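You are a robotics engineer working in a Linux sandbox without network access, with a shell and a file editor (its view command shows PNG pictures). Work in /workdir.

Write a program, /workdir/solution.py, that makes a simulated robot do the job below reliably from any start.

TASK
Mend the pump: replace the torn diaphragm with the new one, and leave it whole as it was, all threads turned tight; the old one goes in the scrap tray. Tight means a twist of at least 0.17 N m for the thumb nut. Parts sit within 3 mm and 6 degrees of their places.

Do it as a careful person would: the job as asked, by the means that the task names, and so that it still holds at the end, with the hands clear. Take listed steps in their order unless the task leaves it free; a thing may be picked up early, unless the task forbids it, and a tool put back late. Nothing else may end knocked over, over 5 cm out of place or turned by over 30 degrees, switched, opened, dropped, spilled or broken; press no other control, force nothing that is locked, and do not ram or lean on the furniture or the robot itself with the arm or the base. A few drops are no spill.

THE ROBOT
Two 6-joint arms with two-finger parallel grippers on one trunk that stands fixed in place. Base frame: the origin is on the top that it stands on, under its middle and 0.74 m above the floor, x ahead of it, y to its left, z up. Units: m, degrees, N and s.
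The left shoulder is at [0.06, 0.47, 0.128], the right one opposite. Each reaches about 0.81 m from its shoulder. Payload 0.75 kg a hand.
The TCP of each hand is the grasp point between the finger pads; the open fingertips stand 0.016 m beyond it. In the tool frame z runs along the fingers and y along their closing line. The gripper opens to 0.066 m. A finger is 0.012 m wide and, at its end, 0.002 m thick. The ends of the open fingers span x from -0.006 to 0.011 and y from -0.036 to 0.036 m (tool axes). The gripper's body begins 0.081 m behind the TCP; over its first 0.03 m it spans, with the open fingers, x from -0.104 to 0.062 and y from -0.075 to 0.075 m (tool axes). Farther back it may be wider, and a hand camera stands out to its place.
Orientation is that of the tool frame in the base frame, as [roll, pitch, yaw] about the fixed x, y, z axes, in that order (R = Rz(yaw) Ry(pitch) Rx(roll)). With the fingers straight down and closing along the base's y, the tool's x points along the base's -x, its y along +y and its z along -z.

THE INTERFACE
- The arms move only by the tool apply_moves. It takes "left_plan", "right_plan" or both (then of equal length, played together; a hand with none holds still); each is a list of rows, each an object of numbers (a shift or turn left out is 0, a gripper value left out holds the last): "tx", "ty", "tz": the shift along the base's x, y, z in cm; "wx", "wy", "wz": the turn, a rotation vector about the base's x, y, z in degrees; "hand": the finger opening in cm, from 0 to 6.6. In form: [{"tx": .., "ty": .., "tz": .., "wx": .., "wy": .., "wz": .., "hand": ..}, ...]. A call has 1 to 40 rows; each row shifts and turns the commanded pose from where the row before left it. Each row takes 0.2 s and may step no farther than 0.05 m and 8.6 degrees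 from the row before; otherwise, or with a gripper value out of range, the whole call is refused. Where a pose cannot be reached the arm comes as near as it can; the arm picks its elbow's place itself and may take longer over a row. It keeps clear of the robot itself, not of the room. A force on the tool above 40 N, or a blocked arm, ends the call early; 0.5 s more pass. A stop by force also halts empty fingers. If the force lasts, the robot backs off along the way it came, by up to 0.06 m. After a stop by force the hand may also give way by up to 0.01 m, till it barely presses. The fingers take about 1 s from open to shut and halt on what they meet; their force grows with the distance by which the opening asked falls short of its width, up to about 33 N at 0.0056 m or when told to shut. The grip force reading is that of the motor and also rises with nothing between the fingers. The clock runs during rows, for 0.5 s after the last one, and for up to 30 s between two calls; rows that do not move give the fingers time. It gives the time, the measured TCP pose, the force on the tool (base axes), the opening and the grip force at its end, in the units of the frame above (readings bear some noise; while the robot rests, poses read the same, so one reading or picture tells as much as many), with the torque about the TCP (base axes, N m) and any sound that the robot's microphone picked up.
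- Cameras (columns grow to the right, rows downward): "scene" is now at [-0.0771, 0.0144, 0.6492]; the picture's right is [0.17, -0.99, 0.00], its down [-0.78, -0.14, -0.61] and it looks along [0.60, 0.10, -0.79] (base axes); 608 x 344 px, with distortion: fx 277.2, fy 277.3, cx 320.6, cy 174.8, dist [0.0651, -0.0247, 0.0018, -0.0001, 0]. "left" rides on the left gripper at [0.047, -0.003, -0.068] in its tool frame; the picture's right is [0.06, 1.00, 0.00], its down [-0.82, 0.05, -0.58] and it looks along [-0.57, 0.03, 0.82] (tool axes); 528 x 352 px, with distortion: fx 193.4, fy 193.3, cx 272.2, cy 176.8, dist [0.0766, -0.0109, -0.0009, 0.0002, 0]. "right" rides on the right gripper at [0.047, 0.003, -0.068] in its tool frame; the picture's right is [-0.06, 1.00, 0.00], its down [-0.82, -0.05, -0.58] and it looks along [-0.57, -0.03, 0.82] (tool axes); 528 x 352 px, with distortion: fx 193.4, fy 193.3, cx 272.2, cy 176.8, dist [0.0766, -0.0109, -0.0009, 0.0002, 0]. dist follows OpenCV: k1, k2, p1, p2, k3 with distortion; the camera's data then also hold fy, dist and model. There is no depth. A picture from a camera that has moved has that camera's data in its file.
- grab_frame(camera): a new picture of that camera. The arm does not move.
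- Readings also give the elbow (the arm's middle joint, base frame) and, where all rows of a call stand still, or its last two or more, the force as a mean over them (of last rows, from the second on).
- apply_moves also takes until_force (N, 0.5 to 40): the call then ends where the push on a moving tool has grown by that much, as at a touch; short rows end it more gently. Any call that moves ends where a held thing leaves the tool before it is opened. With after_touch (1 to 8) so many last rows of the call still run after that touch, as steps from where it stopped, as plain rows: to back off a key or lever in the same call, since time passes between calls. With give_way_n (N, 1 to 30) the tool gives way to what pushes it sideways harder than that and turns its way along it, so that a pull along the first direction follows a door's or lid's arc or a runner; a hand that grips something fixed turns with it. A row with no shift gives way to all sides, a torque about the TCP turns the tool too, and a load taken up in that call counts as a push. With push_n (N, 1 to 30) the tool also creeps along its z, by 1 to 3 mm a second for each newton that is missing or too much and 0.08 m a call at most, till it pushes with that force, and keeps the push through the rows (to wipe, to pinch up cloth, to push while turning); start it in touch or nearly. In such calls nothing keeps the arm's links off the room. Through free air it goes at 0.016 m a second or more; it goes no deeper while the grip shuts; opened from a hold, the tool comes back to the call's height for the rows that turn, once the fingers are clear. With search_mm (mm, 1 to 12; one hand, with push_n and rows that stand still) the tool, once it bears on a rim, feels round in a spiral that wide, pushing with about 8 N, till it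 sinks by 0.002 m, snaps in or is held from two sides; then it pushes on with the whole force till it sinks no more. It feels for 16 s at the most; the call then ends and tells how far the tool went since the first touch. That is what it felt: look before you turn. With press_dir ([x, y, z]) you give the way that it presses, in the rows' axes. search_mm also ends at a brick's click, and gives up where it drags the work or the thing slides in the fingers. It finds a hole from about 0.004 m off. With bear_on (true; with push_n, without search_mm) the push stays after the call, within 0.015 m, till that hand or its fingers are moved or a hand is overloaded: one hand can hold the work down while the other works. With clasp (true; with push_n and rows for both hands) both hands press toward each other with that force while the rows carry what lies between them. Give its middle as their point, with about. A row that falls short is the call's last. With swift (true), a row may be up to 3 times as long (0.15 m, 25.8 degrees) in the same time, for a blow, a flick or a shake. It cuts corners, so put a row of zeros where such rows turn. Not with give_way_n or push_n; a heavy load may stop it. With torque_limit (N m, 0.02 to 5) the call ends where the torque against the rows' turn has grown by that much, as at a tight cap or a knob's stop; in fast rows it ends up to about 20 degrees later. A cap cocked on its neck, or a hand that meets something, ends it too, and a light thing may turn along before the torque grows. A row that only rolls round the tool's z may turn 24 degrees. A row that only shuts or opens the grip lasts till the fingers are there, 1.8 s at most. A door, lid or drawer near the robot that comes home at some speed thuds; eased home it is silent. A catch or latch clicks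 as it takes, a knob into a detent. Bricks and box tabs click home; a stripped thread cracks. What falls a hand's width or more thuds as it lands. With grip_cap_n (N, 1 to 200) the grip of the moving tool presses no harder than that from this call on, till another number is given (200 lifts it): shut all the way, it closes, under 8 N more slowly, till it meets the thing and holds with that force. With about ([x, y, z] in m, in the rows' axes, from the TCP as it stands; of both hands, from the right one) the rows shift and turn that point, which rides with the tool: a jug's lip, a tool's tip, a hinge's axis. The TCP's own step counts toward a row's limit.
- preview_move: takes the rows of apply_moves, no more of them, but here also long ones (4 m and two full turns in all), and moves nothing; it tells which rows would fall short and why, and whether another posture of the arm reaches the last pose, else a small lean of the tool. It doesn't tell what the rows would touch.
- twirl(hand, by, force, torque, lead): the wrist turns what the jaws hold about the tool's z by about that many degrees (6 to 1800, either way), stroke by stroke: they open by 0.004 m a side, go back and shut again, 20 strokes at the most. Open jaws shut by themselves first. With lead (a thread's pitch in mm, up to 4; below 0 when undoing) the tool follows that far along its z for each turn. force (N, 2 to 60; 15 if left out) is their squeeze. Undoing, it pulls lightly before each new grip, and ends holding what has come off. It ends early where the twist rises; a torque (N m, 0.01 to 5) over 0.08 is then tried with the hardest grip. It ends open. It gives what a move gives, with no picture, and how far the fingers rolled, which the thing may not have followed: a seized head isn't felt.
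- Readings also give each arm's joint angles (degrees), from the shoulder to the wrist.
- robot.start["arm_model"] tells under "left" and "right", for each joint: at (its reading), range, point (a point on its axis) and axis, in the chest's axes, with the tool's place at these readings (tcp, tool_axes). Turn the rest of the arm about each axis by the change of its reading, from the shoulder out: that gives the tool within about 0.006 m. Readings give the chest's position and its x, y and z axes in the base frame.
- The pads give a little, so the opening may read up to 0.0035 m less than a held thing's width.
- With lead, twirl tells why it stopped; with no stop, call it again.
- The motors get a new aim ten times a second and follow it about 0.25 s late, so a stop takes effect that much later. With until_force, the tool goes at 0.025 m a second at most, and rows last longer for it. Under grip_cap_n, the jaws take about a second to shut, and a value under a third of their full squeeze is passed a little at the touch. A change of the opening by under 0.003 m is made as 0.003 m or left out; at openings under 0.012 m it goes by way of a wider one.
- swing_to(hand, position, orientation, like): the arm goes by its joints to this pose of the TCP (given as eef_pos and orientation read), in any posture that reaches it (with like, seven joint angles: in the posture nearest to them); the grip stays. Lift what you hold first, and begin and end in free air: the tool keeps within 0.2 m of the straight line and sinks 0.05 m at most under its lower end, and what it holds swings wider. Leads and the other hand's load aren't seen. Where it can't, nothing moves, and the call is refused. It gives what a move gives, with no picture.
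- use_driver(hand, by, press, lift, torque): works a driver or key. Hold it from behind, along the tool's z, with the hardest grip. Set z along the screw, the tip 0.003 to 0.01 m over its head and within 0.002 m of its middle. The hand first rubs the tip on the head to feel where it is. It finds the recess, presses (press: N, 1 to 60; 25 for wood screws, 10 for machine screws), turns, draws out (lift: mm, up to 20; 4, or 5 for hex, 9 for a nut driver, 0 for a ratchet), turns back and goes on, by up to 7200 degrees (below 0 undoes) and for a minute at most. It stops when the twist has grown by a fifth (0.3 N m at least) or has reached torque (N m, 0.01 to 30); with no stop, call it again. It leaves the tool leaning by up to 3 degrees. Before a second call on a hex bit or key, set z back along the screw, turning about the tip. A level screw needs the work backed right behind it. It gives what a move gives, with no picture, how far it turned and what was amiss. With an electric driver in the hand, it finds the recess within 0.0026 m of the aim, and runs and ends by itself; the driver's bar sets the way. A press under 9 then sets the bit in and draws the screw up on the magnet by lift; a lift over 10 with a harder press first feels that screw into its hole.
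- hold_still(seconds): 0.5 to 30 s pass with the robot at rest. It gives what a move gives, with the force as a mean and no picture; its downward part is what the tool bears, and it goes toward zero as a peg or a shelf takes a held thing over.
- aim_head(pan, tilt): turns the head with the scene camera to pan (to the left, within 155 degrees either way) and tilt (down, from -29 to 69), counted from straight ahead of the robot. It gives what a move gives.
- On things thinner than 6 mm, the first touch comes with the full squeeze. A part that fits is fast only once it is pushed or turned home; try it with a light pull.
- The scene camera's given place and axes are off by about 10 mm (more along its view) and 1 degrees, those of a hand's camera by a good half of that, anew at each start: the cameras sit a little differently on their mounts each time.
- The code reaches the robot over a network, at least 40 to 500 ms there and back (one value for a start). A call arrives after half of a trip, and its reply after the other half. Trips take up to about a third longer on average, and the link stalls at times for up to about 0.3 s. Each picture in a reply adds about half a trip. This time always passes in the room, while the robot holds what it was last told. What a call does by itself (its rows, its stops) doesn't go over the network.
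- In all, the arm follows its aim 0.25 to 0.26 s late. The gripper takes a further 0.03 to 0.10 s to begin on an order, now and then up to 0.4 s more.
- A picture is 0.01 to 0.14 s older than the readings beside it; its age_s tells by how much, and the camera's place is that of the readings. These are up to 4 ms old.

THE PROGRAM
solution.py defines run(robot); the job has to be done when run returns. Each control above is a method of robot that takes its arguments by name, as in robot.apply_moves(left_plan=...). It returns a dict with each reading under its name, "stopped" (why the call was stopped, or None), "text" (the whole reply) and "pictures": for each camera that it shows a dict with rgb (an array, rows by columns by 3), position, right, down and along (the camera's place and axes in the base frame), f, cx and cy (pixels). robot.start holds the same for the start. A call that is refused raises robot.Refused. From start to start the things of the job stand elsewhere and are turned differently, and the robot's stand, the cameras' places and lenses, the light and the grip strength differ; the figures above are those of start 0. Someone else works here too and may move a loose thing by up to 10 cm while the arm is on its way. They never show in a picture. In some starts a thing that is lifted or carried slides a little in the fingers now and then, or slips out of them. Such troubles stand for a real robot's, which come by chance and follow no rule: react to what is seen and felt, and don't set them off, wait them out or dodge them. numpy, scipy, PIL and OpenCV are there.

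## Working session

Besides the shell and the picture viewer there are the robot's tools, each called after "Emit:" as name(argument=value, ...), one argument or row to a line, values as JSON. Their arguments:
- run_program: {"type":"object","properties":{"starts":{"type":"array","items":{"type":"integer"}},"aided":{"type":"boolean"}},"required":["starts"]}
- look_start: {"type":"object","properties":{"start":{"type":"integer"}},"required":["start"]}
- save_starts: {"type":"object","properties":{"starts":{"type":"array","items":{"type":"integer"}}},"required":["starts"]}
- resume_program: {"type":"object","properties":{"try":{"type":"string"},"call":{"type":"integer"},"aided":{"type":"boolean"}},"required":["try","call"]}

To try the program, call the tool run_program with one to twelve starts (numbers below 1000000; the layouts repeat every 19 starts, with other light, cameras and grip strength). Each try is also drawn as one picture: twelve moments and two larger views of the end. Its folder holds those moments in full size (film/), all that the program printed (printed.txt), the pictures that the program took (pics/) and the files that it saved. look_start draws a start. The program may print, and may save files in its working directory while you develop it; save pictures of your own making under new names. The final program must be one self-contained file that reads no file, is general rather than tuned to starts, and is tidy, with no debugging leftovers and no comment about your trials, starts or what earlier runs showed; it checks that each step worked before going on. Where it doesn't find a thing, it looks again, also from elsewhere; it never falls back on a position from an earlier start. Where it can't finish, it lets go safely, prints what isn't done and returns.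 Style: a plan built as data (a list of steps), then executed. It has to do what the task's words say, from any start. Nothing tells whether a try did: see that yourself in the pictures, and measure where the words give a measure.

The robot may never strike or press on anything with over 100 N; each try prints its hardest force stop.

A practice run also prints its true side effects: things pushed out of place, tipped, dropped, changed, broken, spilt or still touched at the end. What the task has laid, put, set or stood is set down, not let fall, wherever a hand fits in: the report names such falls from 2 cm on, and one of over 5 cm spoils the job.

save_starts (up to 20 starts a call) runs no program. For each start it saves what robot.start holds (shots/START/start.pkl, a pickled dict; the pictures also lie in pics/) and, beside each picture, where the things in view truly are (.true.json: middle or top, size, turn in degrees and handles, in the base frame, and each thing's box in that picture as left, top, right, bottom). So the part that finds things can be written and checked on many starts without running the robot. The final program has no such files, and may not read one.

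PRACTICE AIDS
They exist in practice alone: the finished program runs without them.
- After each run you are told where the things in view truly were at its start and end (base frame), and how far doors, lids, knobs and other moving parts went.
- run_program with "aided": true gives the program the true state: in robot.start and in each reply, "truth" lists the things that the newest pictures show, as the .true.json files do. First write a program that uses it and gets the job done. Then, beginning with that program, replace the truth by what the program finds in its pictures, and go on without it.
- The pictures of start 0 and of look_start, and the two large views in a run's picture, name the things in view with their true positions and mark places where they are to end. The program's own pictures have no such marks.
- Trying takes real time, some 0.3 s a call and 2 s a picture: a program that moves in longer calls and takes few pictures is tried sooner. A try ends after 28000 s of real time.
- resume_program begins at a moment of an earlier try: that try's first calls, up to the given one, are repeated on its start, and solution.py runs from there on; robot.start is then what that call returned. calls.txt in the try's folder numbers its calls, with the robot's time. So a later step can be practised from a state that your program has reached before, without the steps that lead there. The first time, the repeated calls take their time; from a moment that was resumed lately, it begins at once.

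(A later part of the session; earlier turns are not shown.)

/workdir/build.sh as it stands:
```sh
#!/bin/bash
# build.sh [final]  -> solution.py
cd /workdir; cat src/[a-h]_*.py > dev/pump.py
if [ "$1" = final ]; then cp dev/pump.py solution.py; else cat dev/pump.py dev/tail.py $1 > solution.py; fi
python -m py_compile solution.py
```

```bash
cd /workdir; sed -n 421,812p src/g_job.py; cat src/h_plan.py
```

```text
        return options

    def choose_grasp(self, thing, first):
        """An arm that has just seen a loose thing, the first if it can, and its grasp; a tight one only at need."""
        reach = {arm: arm.reach_to(thing.pose) for arm in self.arms}
        arms = sorted(self.arms, key=lambda arm: 0 if arm is first and reach[arm] < 0.58 else reach[arm])
        for least in (0.002, -0.005):
            seen = False
            for arm in arms:
                if reach[arm] < 0.68 and self.sight(arm, thing, thing.pose):
                    seen, grasps = True, self.grasps(arm, thing, thing.pose)
                    if (tool := choose(arm, grasps, self.blocks(but=thing), thing.kind.opening, least)) is not None:
                        return arm, tool
            if not seen:
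                thing.place(thing.pose, astray=True)
                raise Setback(f"the {thing.name} is not where it was")
        raise Setback(f"no hand can get at the {thing.name}")

    def take_up(self, thing, first):
        """Pick a loose thing up."""
        kind, (arm, tool) = thing.kind, self.choose_grasp(thing, first)
        self.travel(arm, shifted(tool, UP * 0.045))
        arm.fingers(kind.opening)
        if not self.see_again(arm, thing, 0.75):
            raise Setback(f"the {thing.name} does not lie as it did")
        tool = min((tool for tool, _, _ in self.grasps(arm, thing, thing.pose)),
                   key=lambda tool: np.linalg.norm(apart(tool, arm.pose)[3:]))
        thing.tried.append(tool)
        self.descend(arm, tool, heights(kind, thing.pose).max())
        if not self.see_again(arm, thing):
            raise Setback(f"the {thing.name} does not lie between the fingers")
        self.shut_on(arm, thing, thing.pose)
        arm.hold(thing, thing.pose)
        arm.move(shifted(arm.pose, UP * 0.04))
        arm.see_grip(arm.look())

    def take_off(self, thing):
        """Draw the head or the diaphragm up off the studs."""
        arm, kind = self.fitter, thing.kind
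        holds = [grasp(kind, frame(thing.seat), yaw) for yaw in kind.grasps if not by_ports(kind, yaw)]
        hold = choose(arm, [(self.pump @ hold, 0, hold) for hold in holds], self.blocks(pump=False))
        if hold is None:
            raise Setback(f"there is no room to take the {thing.name}")
        self.travel(arm, shifted(self.pump @ hold, UP * (STUD_TIP + 0.04 - hold[2, 3])))
        arm.fingers(kind.opening)
        self.see_pump(arm.look())
        self.descend(arm, self.pump @ hold, STUD_TIP)
        self.see_pump(arm.look())
        self.shut_on(arm, thing, self.pump @ frame(thing.seat))
        arm.hold(thing, self.pump @ frame(thing.seat))
        self.draw_off(arm)

    def draw_off(self, arm):
        arm.move(shifted(arm.pose, UP * (STUD_TIP + 0.018 - (arm.pose @ arm.grip)[2, 3])), 0.004, free=False)
        arm.see_grip(arm.look())

    def part_head(self):
        """Draw the head off alone. Where the diaphragm's corners have gone with it, seat both and try anew."""
        self.find(self.head)
        for _ in range(2):
            if self.head.seat is not None:
                self.take_off(self.head)
                view = self.fitter.look()
                corners = carry(self.pump, at(HEAD_SEAT[2], circle(0.0345, 8)[1::2]))
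                nearest = np.argsort(np.linalg.norm(corners - view.place[:3, 3], axis=1))[:2]
                if top_view([view], "dark", corners[None, nearest])[0].max() < 0.4:
                    self.fit(self.head)

    def take(self, thing, first):
        """Get a thing into a hand from wherever it is. Returns that arm."""
        self.find(thing)
        if thing.seat is not None:
            (self.undo if thing.kind is NUT else self.take_off)(thing)
        elif not self.holder(thing):
            self.take_up(thing, first)
        return self.holder(thing)

    def fetch(self, thing, arm):
        """Get a thing squarely into this arm's fingers, by way of the bench if it needs both arms or righting."""
        for _ in range(6):
            if self.take(thing, arm) is arm and arm.holds_square:
                return
            self.lay_down(self.holder(thing), arm)
        raise Setback(f"the {thing.name} could not be brought into the {arm.side} hand")

    def clear_places(self, arm, taker):
        """Yields places on the bare bench that both arms reach, the handiest first."""
        places, bare = self.free[:, :2], self.free[:, 2]
        for other in (self.tray, self.pump, *(thing.pose for thing in self.loose())):
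            bare = np.minimum(bare, np.linalg.norm(places - other[:2, 3], axis=1) - 0.045)
        reach = {a: np.linalg.norm(places - a.chain.shoulder[:2], axis=1) for a in self.arms}
        farther = np.maximum(reach[arm], reach[taker])
        cost = np.linalg.norm(places - arm.pose[:2, 3], axis=1) * 0.5 + 4 * np.maximum(0.09 - bare, 0)
        cost += 3 * np.maximum(farther - 0.47, 0) + 2 * np.maximum(0.29 - reach[arm], 0)
        cost += np.maximum(0.1 - places[:, 0], 0)
        cost += 0.15 * ramp(reach[self.other(arm)], 0.66, 0.56) * (taker is arm)
        usable = (bare > 0.045) & (farther < 0.575) & (reach[arm] > 0.24)
        while usable.any():
            place = places[usable][cost[usable].argmin()]
            yield np.r_[place, 0]
            usable &= np.linalg.norm(places - place, axis=1) > 0.019

    def parking(self, arm, taker):
        """A pose for the load on the bench, as near to upright as the hand can bring it, that suits the taker too."""
        thing, kind, blocks = arm.load, arm.load.kind, self.blocks()
        let_go, at_rest = best_lie(kind, arm.grip)
        for least, place in product((0.02, 0.012, 0.003), self.clear_places(arm, taker)):
            options = [(upright(place, yaw) @ let_go @ inv(arm.grip), 0, yaw) for yaw in ANY_YAW]
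            while (yaw := choose(arm, options, blocks, least=least)) is not None:
                grasps = self.grasps(taker, thing, upright(place, yaw) @ at_rest)
                ideal = min(handicap for _, handicap, _ in grasps)
                if choose(taker, [g for g in grasps if g[1] < ideal + 0.009], blocks, least=least) is not None:
                    return upright(place, yaw) @ let_go
                options = [option for option in options if option[2] != yaw]
        raise Setback(f"there is no clear place for the {thing.name}")

    def set_down(self, arm, pose):
        """Lower the load from just above a pose till it bears, let go, and see how it lies."""
        thing = arm.load
        arm.move(shifted(pose, UP * 0.012) @ inv(arm.grip))
        depth = 0.012 - arm.lower(shifted(pose, UP * -0.012) @ inv(arm.grip))
        if abs(depth) > (0.009 if arm.grip_seen else 0.02):
            raise Setback(f"the {thing.name} did not come to rest as expected")
        thing.place(frame((*(arm.pose @ arm.grip)[:2, 3], pose[2, 3]), pose[:3, :3]), laid=lean_of(pose) < 1,
                    astray=True)
        self.let_go(arm, 0.05)
        arm.calibration.expect("loose", thing.pose, 0.002, 0.005)
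        self.see_again(arm, thing)
        thing.laid = not thing.astray and lean_of(thing.pose) < 10
        if thing.astray:
            raise Setback(f"the {thing.name} does not show where it was laid")

    def lay_down(self, arm, taker):
        """Lay an arm's load at a clear place on the bench."""
        pose = self.parking(arm, taker)
        arrived = self.gets_to(arm, shifted(pose, UP * 0.045) @ inv(arm.grip))
        if not arrived or covered(arm.look_past_load(), "green", pose, 8) > 0.08:
            self.free[:, 2] = np.minimum(self.free[:, 2], np.linalg.norm(self.free[:, :2] - pose[:2, 3], axis=1) - 0.03)
            raise Setback("something lies at the chosen place" if arrived else "there is no way to the chosen place")
        if headroom(pose @ inv(arm.grip)) < HEADROOM / 2:
            raise Setback(f"the {arm.load.name} has swung in the fingers")
        self.set_down(arm, pose)

    def lay_aside(self, thing):
        """Take a part off the pump and lay it upright on the bench."""
        for _ in range(6):
            self.lay_down(self.take(thing, self.fitter), self.fitter)
            if thing.laid:
                return
        raise Setback(f"the {thing.name} could not be laid upright")

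    def see_tray(self, arm):
        """Look at the tray from one side, where the load does not hide it."""
        stands = [fingers_down((*self.tray[:2, 3], 0.2), yaw) @ frame((-0.01, side, 0))
                  for yaw, side in product(range(0, 360, 30), (-0.16, 0.16))]
        stand = choose(arm, [(pose, 0.1 * span(pose, arm.pose), pose) for pose in stands], self.blocks())
        if stand is None:
            raise Setback("the tray is out of reach")
        self.travel(arm, stand)
        score, seen = search([arm.look_past_load()], TRAY_CUES, self.tray[:2, 3], 0.13, 0.002, range(0, 180, 3))[0]
        if score < 0.55:
            self.find_tray()
            raise Setback("the tray is not where it was")
        moved, self.tray = span(seen, self.tray), seen
        if moved > 0.04:
            raise Setback("the tray has been moved")

    def over_tray(self, arm):
        """Bring the load over a place in the tray. Returns that place and a picture of it."""
        places = [self.tray @ upright((x, 0, TRAY_FLOOR), yaw) for x in (0, -0.015, 0.015) for yaw in (0, 90, 180, 270)]
        pose = choose(arm, [(p @ inv(arm.grip), span(p, self.tray) * 0.5, p) for p in places], self.blocks())
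        if pose is None:
            raise Setback("the tray is out of reach")
        self.travel(arm, shifted(pose, UP * 0.05) @ inv(arm.grip))
        return pose, arm.look_past_load()

    def measure_tray(self, arm, view):
        """Place the tray better by its outline in a picture from close above. Returns by how much."""
        before = self.tray
        arm.calibration.expect("loose", before, 0.002, 0.004)
        fit = measure(view, TRAY_OUTLINE, *arm.calibration.predict("loose", arm.joints), tries=80, reach=24, enough=1)
        if fit.quality > 0.8:
            seen = view.place @ fit.pose
            self.tray = upright((*seen[:2, 3], 0), yaw_of(seen))
        return span(before, self.tray)

    def scrap(self, thing):
        """Lay a thing in the middle of the tray."""
        nearest = min(self.arms, key=lambda arm: arm.reach_to(self.tray))
        arm = self.fitter if self.fitter.reach_to(self.tray) < 0.54 else nearest
        self.fetch(thing, arm)
        self.see_tray(arm)
        pose, view = self.over_tray(arm)
        if self.measure_tray(arm, view) > 0.007:
            pose, view = self.over_tray(arm)
        if covered(view, "red", pose, 11) > 0.05:
            raise Setback("the tray is not under the hand")
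        self.set_down(arm, pose)
        view = thing.last_view.without(thing.kind.shape, thing.pose)
        if not thing.laid or covered(view, "red", thing.pose, 10) > 0.1:
            raise Setback(f"the {thing.name} does not lie in the tray")

    def fit(self, thing):
        """Put a part over the studs and carry it down to its seat, a nut to the start of its thread."""
        self.find(thing)
        if thing.seat is not None:
            return
        arm, seat = self.fitter, thing.home + UP * THREAD_LENGTH * (thing.kind is NUT)
        self.fetch(thing, arm)
        if (place := self.seating(thing, arm.grip)) is None:
            self.lay_down(arm, arm)
            raise Setback(f"there is no room to fit the {thing.name} as it is held")

        def tool(height, aside=(0, 0)):
            return self.pump @ shifted(place, (*aside, height - place[2, 3])) @ inv(arm.grip)

        self.travel(arm, tool(STUD_TIP + 0.02))
        height = STUD_TIP + 0.02
        for aside in PROBES:
            if height < STUD_TIP - 0.005:
                arm.move(tool(height + 0.002, aside), free=False)
            else:
                arm.move(tool(max(height, STUD_TIP + 0.004), aside), 0.004, free=False)
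                self.line_up(lambda: tool(STUD_TIP + 0.004, aside))
            arm.lower(tool(seat[2] - 0.004, aside))
            arm.see_grip(arm.look())
            if (height := (inv(self.pump) @ arm.pose @ arm.grip)[2, 3]) < seat[2] + 0.003:
                break
        else:
            raise Setback(f"the {thing.name} does not go down to its seat")
        thing.place(seat=seat)
        self.let_go(arm, STUD_TIP + 0.04 - arm.pose[2, 3])
        self.check_seat(thing)

    def line_up(self, aim):
        """Bring the load over the studs, by pictures that show both."""
        arm = self.fitter
        for _ in range(3):
            view = arm.look()
            slid = arm.see_grip(view)
            if not arm.holds_square:
                raise Setback(f"the {arm.load.name} does not sit well in the fingers")
            self.see_pump(view, 0.7)
            near = np.linalg.norm(apart(aim(), arm.pose)[:3]) < 0.003
            if not near:
                arm.move(aim(), 0.005)
            arm.settle(aim())
            if near and slid < 0.0008:
                return

    # ---- the nuts

    def on_nut(self, nut, roll, offset=0.0):
        """The tool's pose round a nut at a roll of the wrist, with the nut this far along the pads."""
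        place = carry(self.pump, nut.seat + UP * NUT_GRASP_HEIGHT)
        yaw = self.fitter.chain.bearing(place) + roll - yaw_of(self.pump)
        return frame(place, self.pump[:3, :3]) @ fingers_down((0, 0, 0), yaw) @ frame((-offset, 0, 0))

    def stroke_ends(self, nut):
        """The widest range of rolls over which the hand on a nut keeps clear."""
        blocks = self.blocks(pump=False)
        runs = groupby(range(-140, 141, 10), lambda r: room(self.fitter, [self.on_nut(nut, r)], blocks, 0.035) > 0.004)
        widest = max((list(rolls) for clear, rolls in runs if clear), key=len, default=[])
        if len(widest) < 8:
            raise Setback(f"there is no room to turn the {nut.name}")
        return widest[0], widest[-1]

    def reach_nut(self, nut, roll, offset=0.0):
        """Bring the open fingers round a nut on its stud, at a roll of the wrist."""
        arm, goal = self.fitter, self.on_nut(nut, roll)
        if span(arm.pose, goal) > 0.008 or arm.pose[2, 3] > goal[2, 3] + 0.012:
            self.travel(arm, shifted(self.on_nut(nut, roll, offset), UP * 0.03))
            arm.fingers(NUT.opening)
            self.see_pump(arm.look())
            self.descend(arm, self.on_nut(nut, roll, offset), nut.seat[2] + NUT_TOP)
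        else:
            if (sunk := goal[2, 3] - arm.pose[2, 3]) > 0.003:
                arm.move(shifted(arm.pose, UP * sunk))
            arm.roll(roll - arm.rolled)
            arm.settle(self.on_nut(nut, arm.rolled, offset), 0.0006, 0.0018)

    def grip_nut(self, nut, force):
        self.shut_on(self.fitter, nut, self.pump @ frame(nut.seat), force)

    def stroke(self, nut, start, end, force, push=0.0, **options):
        """Turn a nut from one roll of the wrist to another. False if a torque limit ended it."""
        arm = self.fitter
        self.reach_nut(nut, start)
        self.grip_nut(nut, force)
        if push:
            arm.move(shifted(arm.pose, UP * -push), free=False)
        return arm.roll(end - start, **options)

    def undo(self, nut):
        """Break a nut loose, spin it up the stud and lift it off."""
        arm = self.fitter
        low, high = self.stroke_ends(nut)
        self.reach_nut(nut, (low + high) / 2 - 20, PAD_MIDDLE)
        if turns_up(nut) > 0.8 * THREAD_TURNS:
            self.grip_nut(nut, CARRY_FORCE)
            if self.comes_off(nut):
                return
        self.grip_nut(nut, FULL_FORCE)
        for _ in range(4):
            arm.roll(10)
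        if abs(arm.torque) > 0.14:
            raise Setback(f"the {nut.name} does not come loose")
        turns, risen = (high - low) / 360, turns_up(nut)
        for _ in range(int(2 * THREAD_TURNS / turns)):
            arm.fingers(NUT_CLEARED)
            self.stroke(nut, low, high, CARRY_FORCE)
            risen += turns
            nut.seat = seat_after(nut, turns)
            if risen > THREAD_TURNS + 0.6 and self.comes_off(nut):
                return
        raise Setback(f"the {nut.name} does not come off")

    def comes_off(self, nut):
        """Try a light pull on a nut, and go on lifting if it follows."""
        arm, start = self.fitter, self.fitter.pose
        arm.move(shifted(start, UP * 0.005), 0.002, free=False)
        risen = arm.pose[2, 3] - start[2, 3]
        if risen > 0.0025:
            arm.hold(nut, self.pump @ frame(nut.seat + UP * risen))
            self.draw_off(arm)
        return risen > 0.0025

    def run_down(self, nut):
        """Spin a nut down, at first with a light push, till it bears on the head; if it binds sooner, back it off."""
        self.fit(nut)
        arm = self.fitter
        low, high = self.stroke_ends(nut)
        turns = (high - low) / 360
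        for left in reversed(range(int((THREAD_TURNS + 4) / turns))):
            push = 0.0015 * (turns_up(nut) > THREAD_TURNS / 2)
            free = self.stroke(nut, high, low, SPIN_FORCE, push, torque_limit=0.07)
            arm.fingers(NUT_CLEARED)
            nut.seat = seat_after(nut, -turns)
            if not (free and left):
                self.check_seat(nut)
                if turns_up(nut) < THREAD_TURNS / 2:
                    arm.move(shifted(arm.pose, UP * 0.035))
                    return
            if not free:
                self.stroke(nut, (low + high) / 2, high, CARRY_FORCE)
                arm.fingers(NUT_CLEARED)
        raise Setback(f"the {nut.name} does not run down")

    def tighten(self, nut):
        """Turn a nut in small steps till the twist, less the wrist's own friction, is well past tight."""
        if nut.seat is None:
            self.run_down(nut)
        arm, best = self.fitter, 0

        def felt():
            arm.roll(-2)
            return arm.torque

        low, high = self.stroke_ends(nut)
        self.reach_nut(nut, (low + high) / 2 + 35, PAD_MIDDLE)
        friction, twists = max(np.mean([felt() for _ in range(3)]), 0.03), [0]
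        self.grip_nut(nut, FULL_FORCE)
        while best < AIMED_TWIST and len(twists) < 30:
            twists.append(felt() - friction)
            best = max(best, min(twists[-2:]))
        arm.fingers(NUT.opening)
        if best < TIGHT:
            self.run_down(nut)
            raise Setback(f"the {nut.name} is not tight yet")
        arm.move(shifted(arm.pose, UP * 0.035))
        self.check_seat(nut)
        print(f"The {nut.name} is tight at {best:.2f} N m.")

    # ---- when something goes wrong

    def recover(self):
        """Take the hands straight up out of contact, opening those that hold nothing."""
        for arm in self.arms:
            if arm not in self.resting and self.pump is not None:
                if not arm.load:
                    arm.fingers(DIAPHRAGM.opening if arm.gap > 0.045 else NUT.opening)
                on_pump = span(arm.pose, self.pump) < 0.05 and arm.pose[2, 3] > 0.1
                rise = (STUD_TIP + 0.05 if on_pump else 0.065) - arm.pose[2, 3]
                if rise > 0:
                    arm.move(shifted(arm.pose, UP * rise), 0.004, free=False)

    def empty_hands(self):
        for arm in self.arms:
            if arm.load:
                self.lay_down(arm, arm)


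# ---------------------------------------------------------------- the plan

Step = namedtuple("Step", "words action arguments", defaults=[()])
ATTEMPTS = 9


def make_plan(job):
    first, second = job.nuts
    return [
        Step("find the leaflet, to keep clear of it", job.find_leaflet),
        Step("find the pump and the tray", job.survey),
        Step("measure the pump", job.measure_pump),
        Step("find the new diaphragm", job.find, [job.new]),
        Step("take the first nut off", job.lay_aside, [first]),
        Step("take the second nut off", job.lay_aside, [second]),
        Step("part the head from the torn diaphragm", job.part_head),
        Step("lay the head aside", job.lay_aside, [job.head]),
        Step("put the torn diaphragm in the scrap tray", job.scrap, [job.torn]),
        Step("fit the new diaphragm", job.fit, [job.new]),
        Step("put the head back", job.fit, [job.head]),
        Step("put the first nut on and run it down", job.run_down, [first]),
        Step("put the second nut on and run it down", job.run_down, [second]),
        Step("tighten the first nut", job.tighten, [first]),
        Step("tighten the second nut", job.tighten, [second]),
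        Step("take the hands clear", job.rest_both),
    ]


def carry_out(job, step, troubled=False):
    """Do a step, going at it again after each setback. True if it worked."""
    for _ in range(ATTEMPTS):
        try:
            if troubled:
                job.recover()
            step.action(*step.arguments)
            return True
        except (Setback, job.robot.Refused, ValueError) as trouble:
            print(f"{step.words}: {trouble}")
            troubled = True
    return False


def run(robot):
    job = Job(robot)
    plan = make_plan(job)
    for index, step in enumerate(plan):
        if not carry_out(job, step):
            for last in (Step("set down what is held", job.empty_hands), plan[-1]):
                carry_out(job, last, troubled=True)
            print("Not done:", "; ".join(left.words for left in plan[index:]))
            return
    print("The pump is mended.")
```

```bash
cd /workdir; cat dev/tail.py; echo ------; cat dev/x3.py; echo ------; cat dev/x2.py; echo -----; cat dev/t63.py; cat dev/sum.sh; ls runs | tail -5
```

```text
# ---- development only
import pickle as _pickle, time as _time, functools as _ft, os as _os
np.set_printoptions(precision=1, suppress=True, linewidth=220)
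_T={}; _LOG=[]; _OUT=[]; _FITS=[]
_MM=np.r_[[1e3]*3,[57.3]*3]
def _say(*a): _OUT.append('%4d '%len(_LOG)+' '.join(str(x) for x in a))
class _Rec:
    def __init__(s,robot): s._r=robot; s.start=robot.start; s.Refused=robot.Refused
    def __getattr__(s,name):
        def call(**kw):
            t=_time.time()
            try: r=getattr(s._r,name)(**kw); _T[name]=_T.get(name,0)+_time.time()-t
            except s.Refused as e:
                _LOG.append((name,kw,str(e))); raise
            _LOG.append((name,kw,r))
            if r.get('stopped'): _say('   STOPPED',name,r['stopped'])
            extra=[l for l in r['text'].split('\n') if 'sound' in l.lower() or 'heard' in l.lower()]
            if extra: _say('   SOUND',extra)
            return r
        return call
def _wrap(cls,name,after=None,before=None):
    f=getattr(cls,name) if cls else globals()[name]
    @_ft.wraps(f)
    def g(*a,**k):
        if before: before(*a,**k)
        r=f(*a,**k)
        if after: after(r,*a,**k)
        return r
    setattr(cls,name,g) if cls else globals().__setitem__(name,g)
def _nm(x): return getattr(x,'name',None) or getattr(x,'side',None) or ''
def _p(P): return 'None' if P is None else '%s y%.1f l%.1f'%(P[:3,3]*1e3,yaw_of(P),lean_of(P))
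def _F(arm):
    r=_LOG[-1][2]; return 'F%s'%np.array(r[arm.side+'_force'])
def _truth(name):
    for n,k,r in _LOG[::-1]:
        if n=='grab_frame': return [(t['centre'],t['yaw'],t['tilt']) for t in r.get('truth') or [] if t['name']==name]
for _n in 'take_up take_off fetch lay_down scrap fit undo run_down tighten sight measure_pump survey recover set_down check_seat shut_on see_tray'.split():
    _wrap(Job,_n,before=lambda s,*a,_n=_n,**k:_say('>',_n,*[_nm(x) for x in a if _nm(x)]))
_wrap(Job,'find',before=lambda s,t:t.astray and _say('> find',t.name,_p(t.pose)))
def _m(r,view,shape,guess,spread,*a,**k):
    _say('      fit#%d q%.2f'%(len(_FITS),r.quality),untwist(inv(guess)@r.pose)*_MM); _FITS.append((view,shape,r,a[0] if a else ()) if _os.environ.get('REPLAY') else None)
_wrap(None,'measure',_m)
_wrap(None,'search',lambda r,*a,**k:_say('      search',*['%.2f %s'%(s,_p(P)) for s,P in r[:2]]))
_wrap(None,'covered',lambda r,v,c,*a:_say('    covered',c,'%.3f'%r))
_wrap(None,'nut_lies',lambda r,v,p:_say('      lie',_p(r[0][r[1].argmax()])))
_wrap(None,'best_route',lambda r,arm,*a:_say('    route',arm.side,r and [(arm.chain.pose(q)[:3,3]*1e3).round() for q in r]))
_wrap(Arm,'settle',lambda r,a,P,*x:_say('    settle',apart(a.pose,P)*_MM))
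_wrap(Arm,'lower',lambda r,a,P:_say('    lower',apart(a.pose,P)*_MM,_F(a)))
_wrap(Arm,'roll',lambda r,a,by,**k:_say('    roll %.0f'%a.rolled,'Mz',_LOG[-1][2][a.side+'_torque'][2],_F(a),'gap',a.gap,r) if a.gap<0.03 else None)
_wrap(Arm,'see_grip',lambda r,a,v:_say('    grip',untwist(a.grip@DOWNWARD)*_MM,'gap',a.gap,'square',a.holds_square,'world',_p(a.pose@a.grip)))
_wrap(Job,'track',lambda r,s,a,t,v,**k:_say('    track',t.name,r and _p(t.pose),r and [round(float(t.kind.mark(v,r.pose@upright((0,0,0),k))),2) for k in t.kind.alike]))
_wrap(Job,'see_seated',lambda r,s,t,v:_say('    seated',t.name,r,None if t.seat is None else t.seat*1e3))
_wrap(Job,'measure_pump',lambda r,s:_say('    pump',_p(s.pump),np.degrees(s.fitter.calibration.state[:6]),s.fitter.calibration.state[6:12]*_MM))
_wrap(Job,'measure_tray',lambda r,s,*a:_say('    tray moved %.1f'%(r*1e3),_p(s.tray)))
import copy as _copy
_SNAPS={}; _JOB=[]; _AK=('command','way','grip','grip_seen','finger_quality')
def _snap(job):
    return _copy.deepcopy(dict(arms=[dict(cal={k:getattr(a.calibration,k) for k in ('state','spread','anchors','nominal_mount')},fr=vars(a.friction),load=a.load and a.load.name,
        **{k:getattr(a,k) for k in _AK+('joints','gap')},resting=a in job.resting) for a in job.arms],
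        things=[{k:v for k,v in vars(t).items() if k not in ('kind','last_view')} for t in job.things],fitter=job.fitter and job.fitter.side,**{k:getattr(job,k) for k in ('pump','tray','leaflet')}))
def _restore(job,s,live=False):
    s=_copy.deepcopy(s)
    for t,d in zip(job.things,s['things']): vars(t).update(d); t.votes=d.get('votes',0)
    job.resting.clear()
    for a,d in zip(job.arms,s['arms']):
        vars(a.calibration).update(d['cal']); vars(a.friction).update(d['fr']); a.load=next((t for t in job.things if t.name==d['load']),None)
        for k in _AK+(() if live else ('joints','gap')): setattr(a,k,d.get(k))
        if d['resting']: job.resting.add(a)
    job.fitter=next((a for a in job.arms if a.side==s['fitter']),None)
    for k in ('pump','tray','leaflet'): setattr(job,k,s[k])
_wrap(Job,'__init__',lambda r,s,*a:_JOB.append(s))
_wrap(Arm,'look',lambda r,a:_SNAPS.__setitem__(('look',len(_LOG)),_snap(_JOB[-1])))
_wrap(None,'carry_out',before=lambda job,step,**k:(_say('STEP',step.words),_SNAPS.__setitem__(('step',len(_LOG)),_snap(job))))
_print=print
def print(*a,**k): _say('!!',*a); _print('[%d]'%len(_LOG),*a,**k)
_run=run
def run(robot):
    t=_time.time()
    try: _run(_Rec(robot))
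    finally:
        if not _os.environ.get('REPLAY'):
            open('trace.txt','w').write('\n'.join(_OUT)+'\n'); _pickle.dump((robot.start,_LOG),open('rec.pkl','wb')); _pickle.dump((_SNAPS,_JOB[-1].free),open('snaps.pkl','wb'))
        _print('calls',len(_LOG),'real %.0f s'%(_time.time()-t),{k:round(v) for k,v in _T.items()},'cpu %.0f'%_time.process_time())

_wrap(Job,'see_askew',lambda r,s,t,v:_say('    askew',t.name,r))
_wrap(Job,'confirm',lambda r,s,a,t:_say('    confirm',t.name,r))
------

# practice only: let go of the head or a diaphragm in mid-carry, to see how it lands and whether it is recovered
_S=dict(rng=None,count=0,open=None,rate=0.0)
_play=Arm.play
def _dplay(arm,commands,opening=None,wait=0,**o):
    t=arm.load
    if t is not None and t.kind is not NUT and opening is None and len(commands)<=40 and len(commands)>3 and _S['rng'] is not None and _S['open'] is None:
        hit=np.flatnonzero(_S['rng'].random(len(commands)-2)<_S['rate'])
        if len(hit):
            at_=arm.chain.pose(commands[hit[0]])@arm.grip
            _play(arm,commands,0.066,int(hit[0]),**o)
            arm.load=None; t.place(arm.pose@arm.grip,astray=True); _S['count']+=1; _S['open']=(t,len(_LOG),at_)
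            arm.robot.hold_still(seconds=1)
            raise Setback('DROP '+t.name)
    return _play(arm,commands,opening,wait,**o)
Arm.play=_dplay
def _report(ok):
    if _S['open'] is None: return
    t,n,at_=_S['open']; _S['open']=None; nm={'head':'valve head'}.get(t.name,t.name)
    tr=next((x for m,k,r in _LOG[n:] if m=='grab_frame' for x in r.get('truth') or [] if x['name']==nm),None)
    print('RESULT',ok,t.name,'at',n,'calls',len(_LOG)-n,'from',(at_[:3,3]*1e3).round(),'to',tr and ((np.array(tr['centre'])*1e3).round().tolist(),tr['tilt']))
def _do(job,words,action,t):
    for k in range(4):
        _S['rate']=0.025*(k<3 and _S['count']<_MAX)
        try: action(t); return True
        except (Setback,job.robot.Refused,ValueError) as e: print(words,e)
        _S['rate']=0
        def back():
            job.find(t)
            if t.seat is None: job.fetch(t,job.fitter)
        ok=carry_out(job,Step('back',back),troubled=True); _report(ok)
        if not ok: return False
    return carry_out(job,Step(words,action,[t]))
_MAX=16
def _run(robot):
    job=Job(robot); rng=np.random.default_rng(int(abs(robot.start['left_eef_pos'][0]*1e4)+abs(robot.start['right_eef_pos'][1]*1e6)+robot.start['pictures']['left']['rgb'].sum()))
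    for step in make_plan(job)[:7]:
        if not carry_out(job,step): return
    _S['rng']=rng; bad=set()
    todo=[('aside',job.lay_aside,job.head),('scrap',job.scrap,job.torn)]+[('fit',job.fit,job.new),('fit',job.fit,job.head),('part',lambda t:job.part_head(),job.head),('aside',job.lay_aside,job.head),('aside',job.lay_aside,job.new)]*3
    for words,action,t in todo:
        if _S['count']>=_MAX or len(_LOG)>1300: break
        if t in bad or (t is job.head and job.new in bad): continue
        if not _do(job,words,action,t):
            bad.add(t); carry_out(job,Step('set down',job.empty_hands),troubled=True)
            if t.seat is not None or span(t.pose,job.pump)<0.04: break
    carry_out(job,Step('set down',job.empty_hands),troubled=True); carry_out(job,Step('rest',job.rest_both))
ATTEMPTS=3
------

def _nuts(): 
    for n,k,r in _LOG[::-1]:
        if n=='grab_frame': return [((np.array(t['centre'])*1e3).round().tolist(),t['tilt']) for t in r.get('truth') or [] if 'nut' in t['name']]
def _drop(job,thing):
    arm=job.holder(thing); arm.load=None; thing.place(arm.pose@arm.grip,astray=True); arm.fingers(0.042)
    job.robot.hold_still(seconds=1.5); arm.look()
def _run(robot):
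    job=Job(robot); rng=np.random.default_rng(int(abs(robot.start['left_eef_pos'][0]*1e4)+abs(robot.start['right_eef_pos'][1]*1e6)+robot.start['pictures']['left']['rgb'].sum()))
    for step in make_plan(job)[:4]: carry_out(job,step)
    arm=job.fitter; count=0
    for t in job.nuts:
        if not carry_out(job,Step('first',job.fetch,[t,arm])): return
        while count<8:
            count+=1; mode=rng.choice(['stud','pump','path','path','low']); a=rng.uniform(0,6.28); u=np.array([np.cos(a),np.sin(a),0])
            def go():
                job.fetch(t,arm)
                if mode in('stud','pump'):
                    d,h=(rng.uniform(0.001,0.004),rng.uniform(0.001,0.012)) if mode=='stud' else (rng.uniform(0.005,0.06),rng.uniform(0.015,0.06))
                    place=job.seating(t,arm.grip); P=job.pump@shifted(place,u*d+UP*(STUD_TIP+h-place[2,3]))@inv(arm.grip)
                    job.travel(arm,shifted(P,UP*0.02)); arm.move(P,0.005); arm.settle(P)
                else:
                    P=job.parking(arm,arm); s=rng.uniform(0,1) if mode=='path' else 0
                    P=shifted(P,UP*(0.045+(0.2*rng.uniform(0.3,1) if mode=='path' else 0))+(job.pump[:3,3]-P[:3,3])*s*0.7)
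                    P=shifted(P,UP*(0.2-P[2,3])*(P[2,3]<0.2 and span(P,job.pump)<0.14))
                    job.travel(arm,P@inv(arm.grip))
            if not carry_out(job,Step('go',go)): return
            _drop(job,t); n=len(_LOG); print('DROP',mode,_nuts())
            ok=carry_out(job,Step('back',job.fetch,[t,arm]),troubled=True); print('RESULT',ok,len(_LOG)-n)
            if not ok: break
        if count>=8: break
    carry_out(job,Step('set down',job.empty_hands),troubled=True); job.rest_both()
ATTEMPTS=4
-----
from off import *
import off
R=Run('053_start603'); arm,v=R.at(R.looks[10]); job=R.job
a=job.arms[0]
for z in (0.02,0.065,0.11,0.17,0.22,0.33):
    print(z,[(r,None if (q:=a.chain.posture(fingers_down((0.06,0.47-r,z),-90))) is None else (round(np.degrees(q[1])),round(clearances(a,[q],BEYOND_SHOULDERS)[0]*1e3))) for r in (0.16,0.19,0.21,0.23,0.25,0.28)])
for kind,nm in ((NUT,'nut'),(DIAPHRAGM,'dia'),(HEAD,'head')):
    t={'nut':job.nuts[0],'dia':job.new,'head':job.head}[nm]; t.tried=[]
    for tilt in (0,25,45,90,135,180):
        P=lying(kind,(0.3,0.25,0),30,tilt,kind.spins[0]); G=sorted(job.grasps(a,t,P),key=lambda g:g[1]); out=[]
        for tool,h,_ in G:
            if h>G[0][1]+0.002: break
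            try: l,r=best_lie(kind,inv(tool)@P); out.append((round(h,3),round(headroom(tool)*1e3),round(lean_of(l)),round(lean_of(l@inv(P)@tool@DOWNWARD))))
            except Setback: out.append('x')
        print(nm,tilt,len(G),sorted(set(out),key=str))
#!/bin/bash
# sum.sh BATCH: per try, the twist reached, the stops, and the hardest reading
cd /workdir/dev; python - "$@" <<'P'
from off import *
import glob,sys,re
for d in sorted(glob.glob('/workdir/runs/%s_*'%sys.argv[1])):
    s,L=pickle.load(open(d+'/rec.pkl','rb')); T=open(d+'/trace.txt').read()
    F=max(np.linalg.norm(r[a+'_force']) for n,k,r in L if isinstance(r,dict) and 'left_force' in r for a in ('left','right'))
    tw=[max(map(abs,map(float,re.findall(r'Mz (\S+)',p))),default=0) for p in T.split('STEP ') if p.startswith('tighten')]
    rd=[(p.count('> shut_on'),p.count('False')) for p in T.split('STEP ') if 'run it down' in p[:45]]
    ref=[r[:60] for n,k,r in L if isinstance(r,str)]
    print(os.path.basename(d),'F %.0f'%F,'twist',tw,'run-down',rd,ref)
P
053_start607
053_start608
053_start609
053_start610
053_start611
```

```bash
cd /workdir; ./build.sh dev/x3.py
```

```text
(no output)
```

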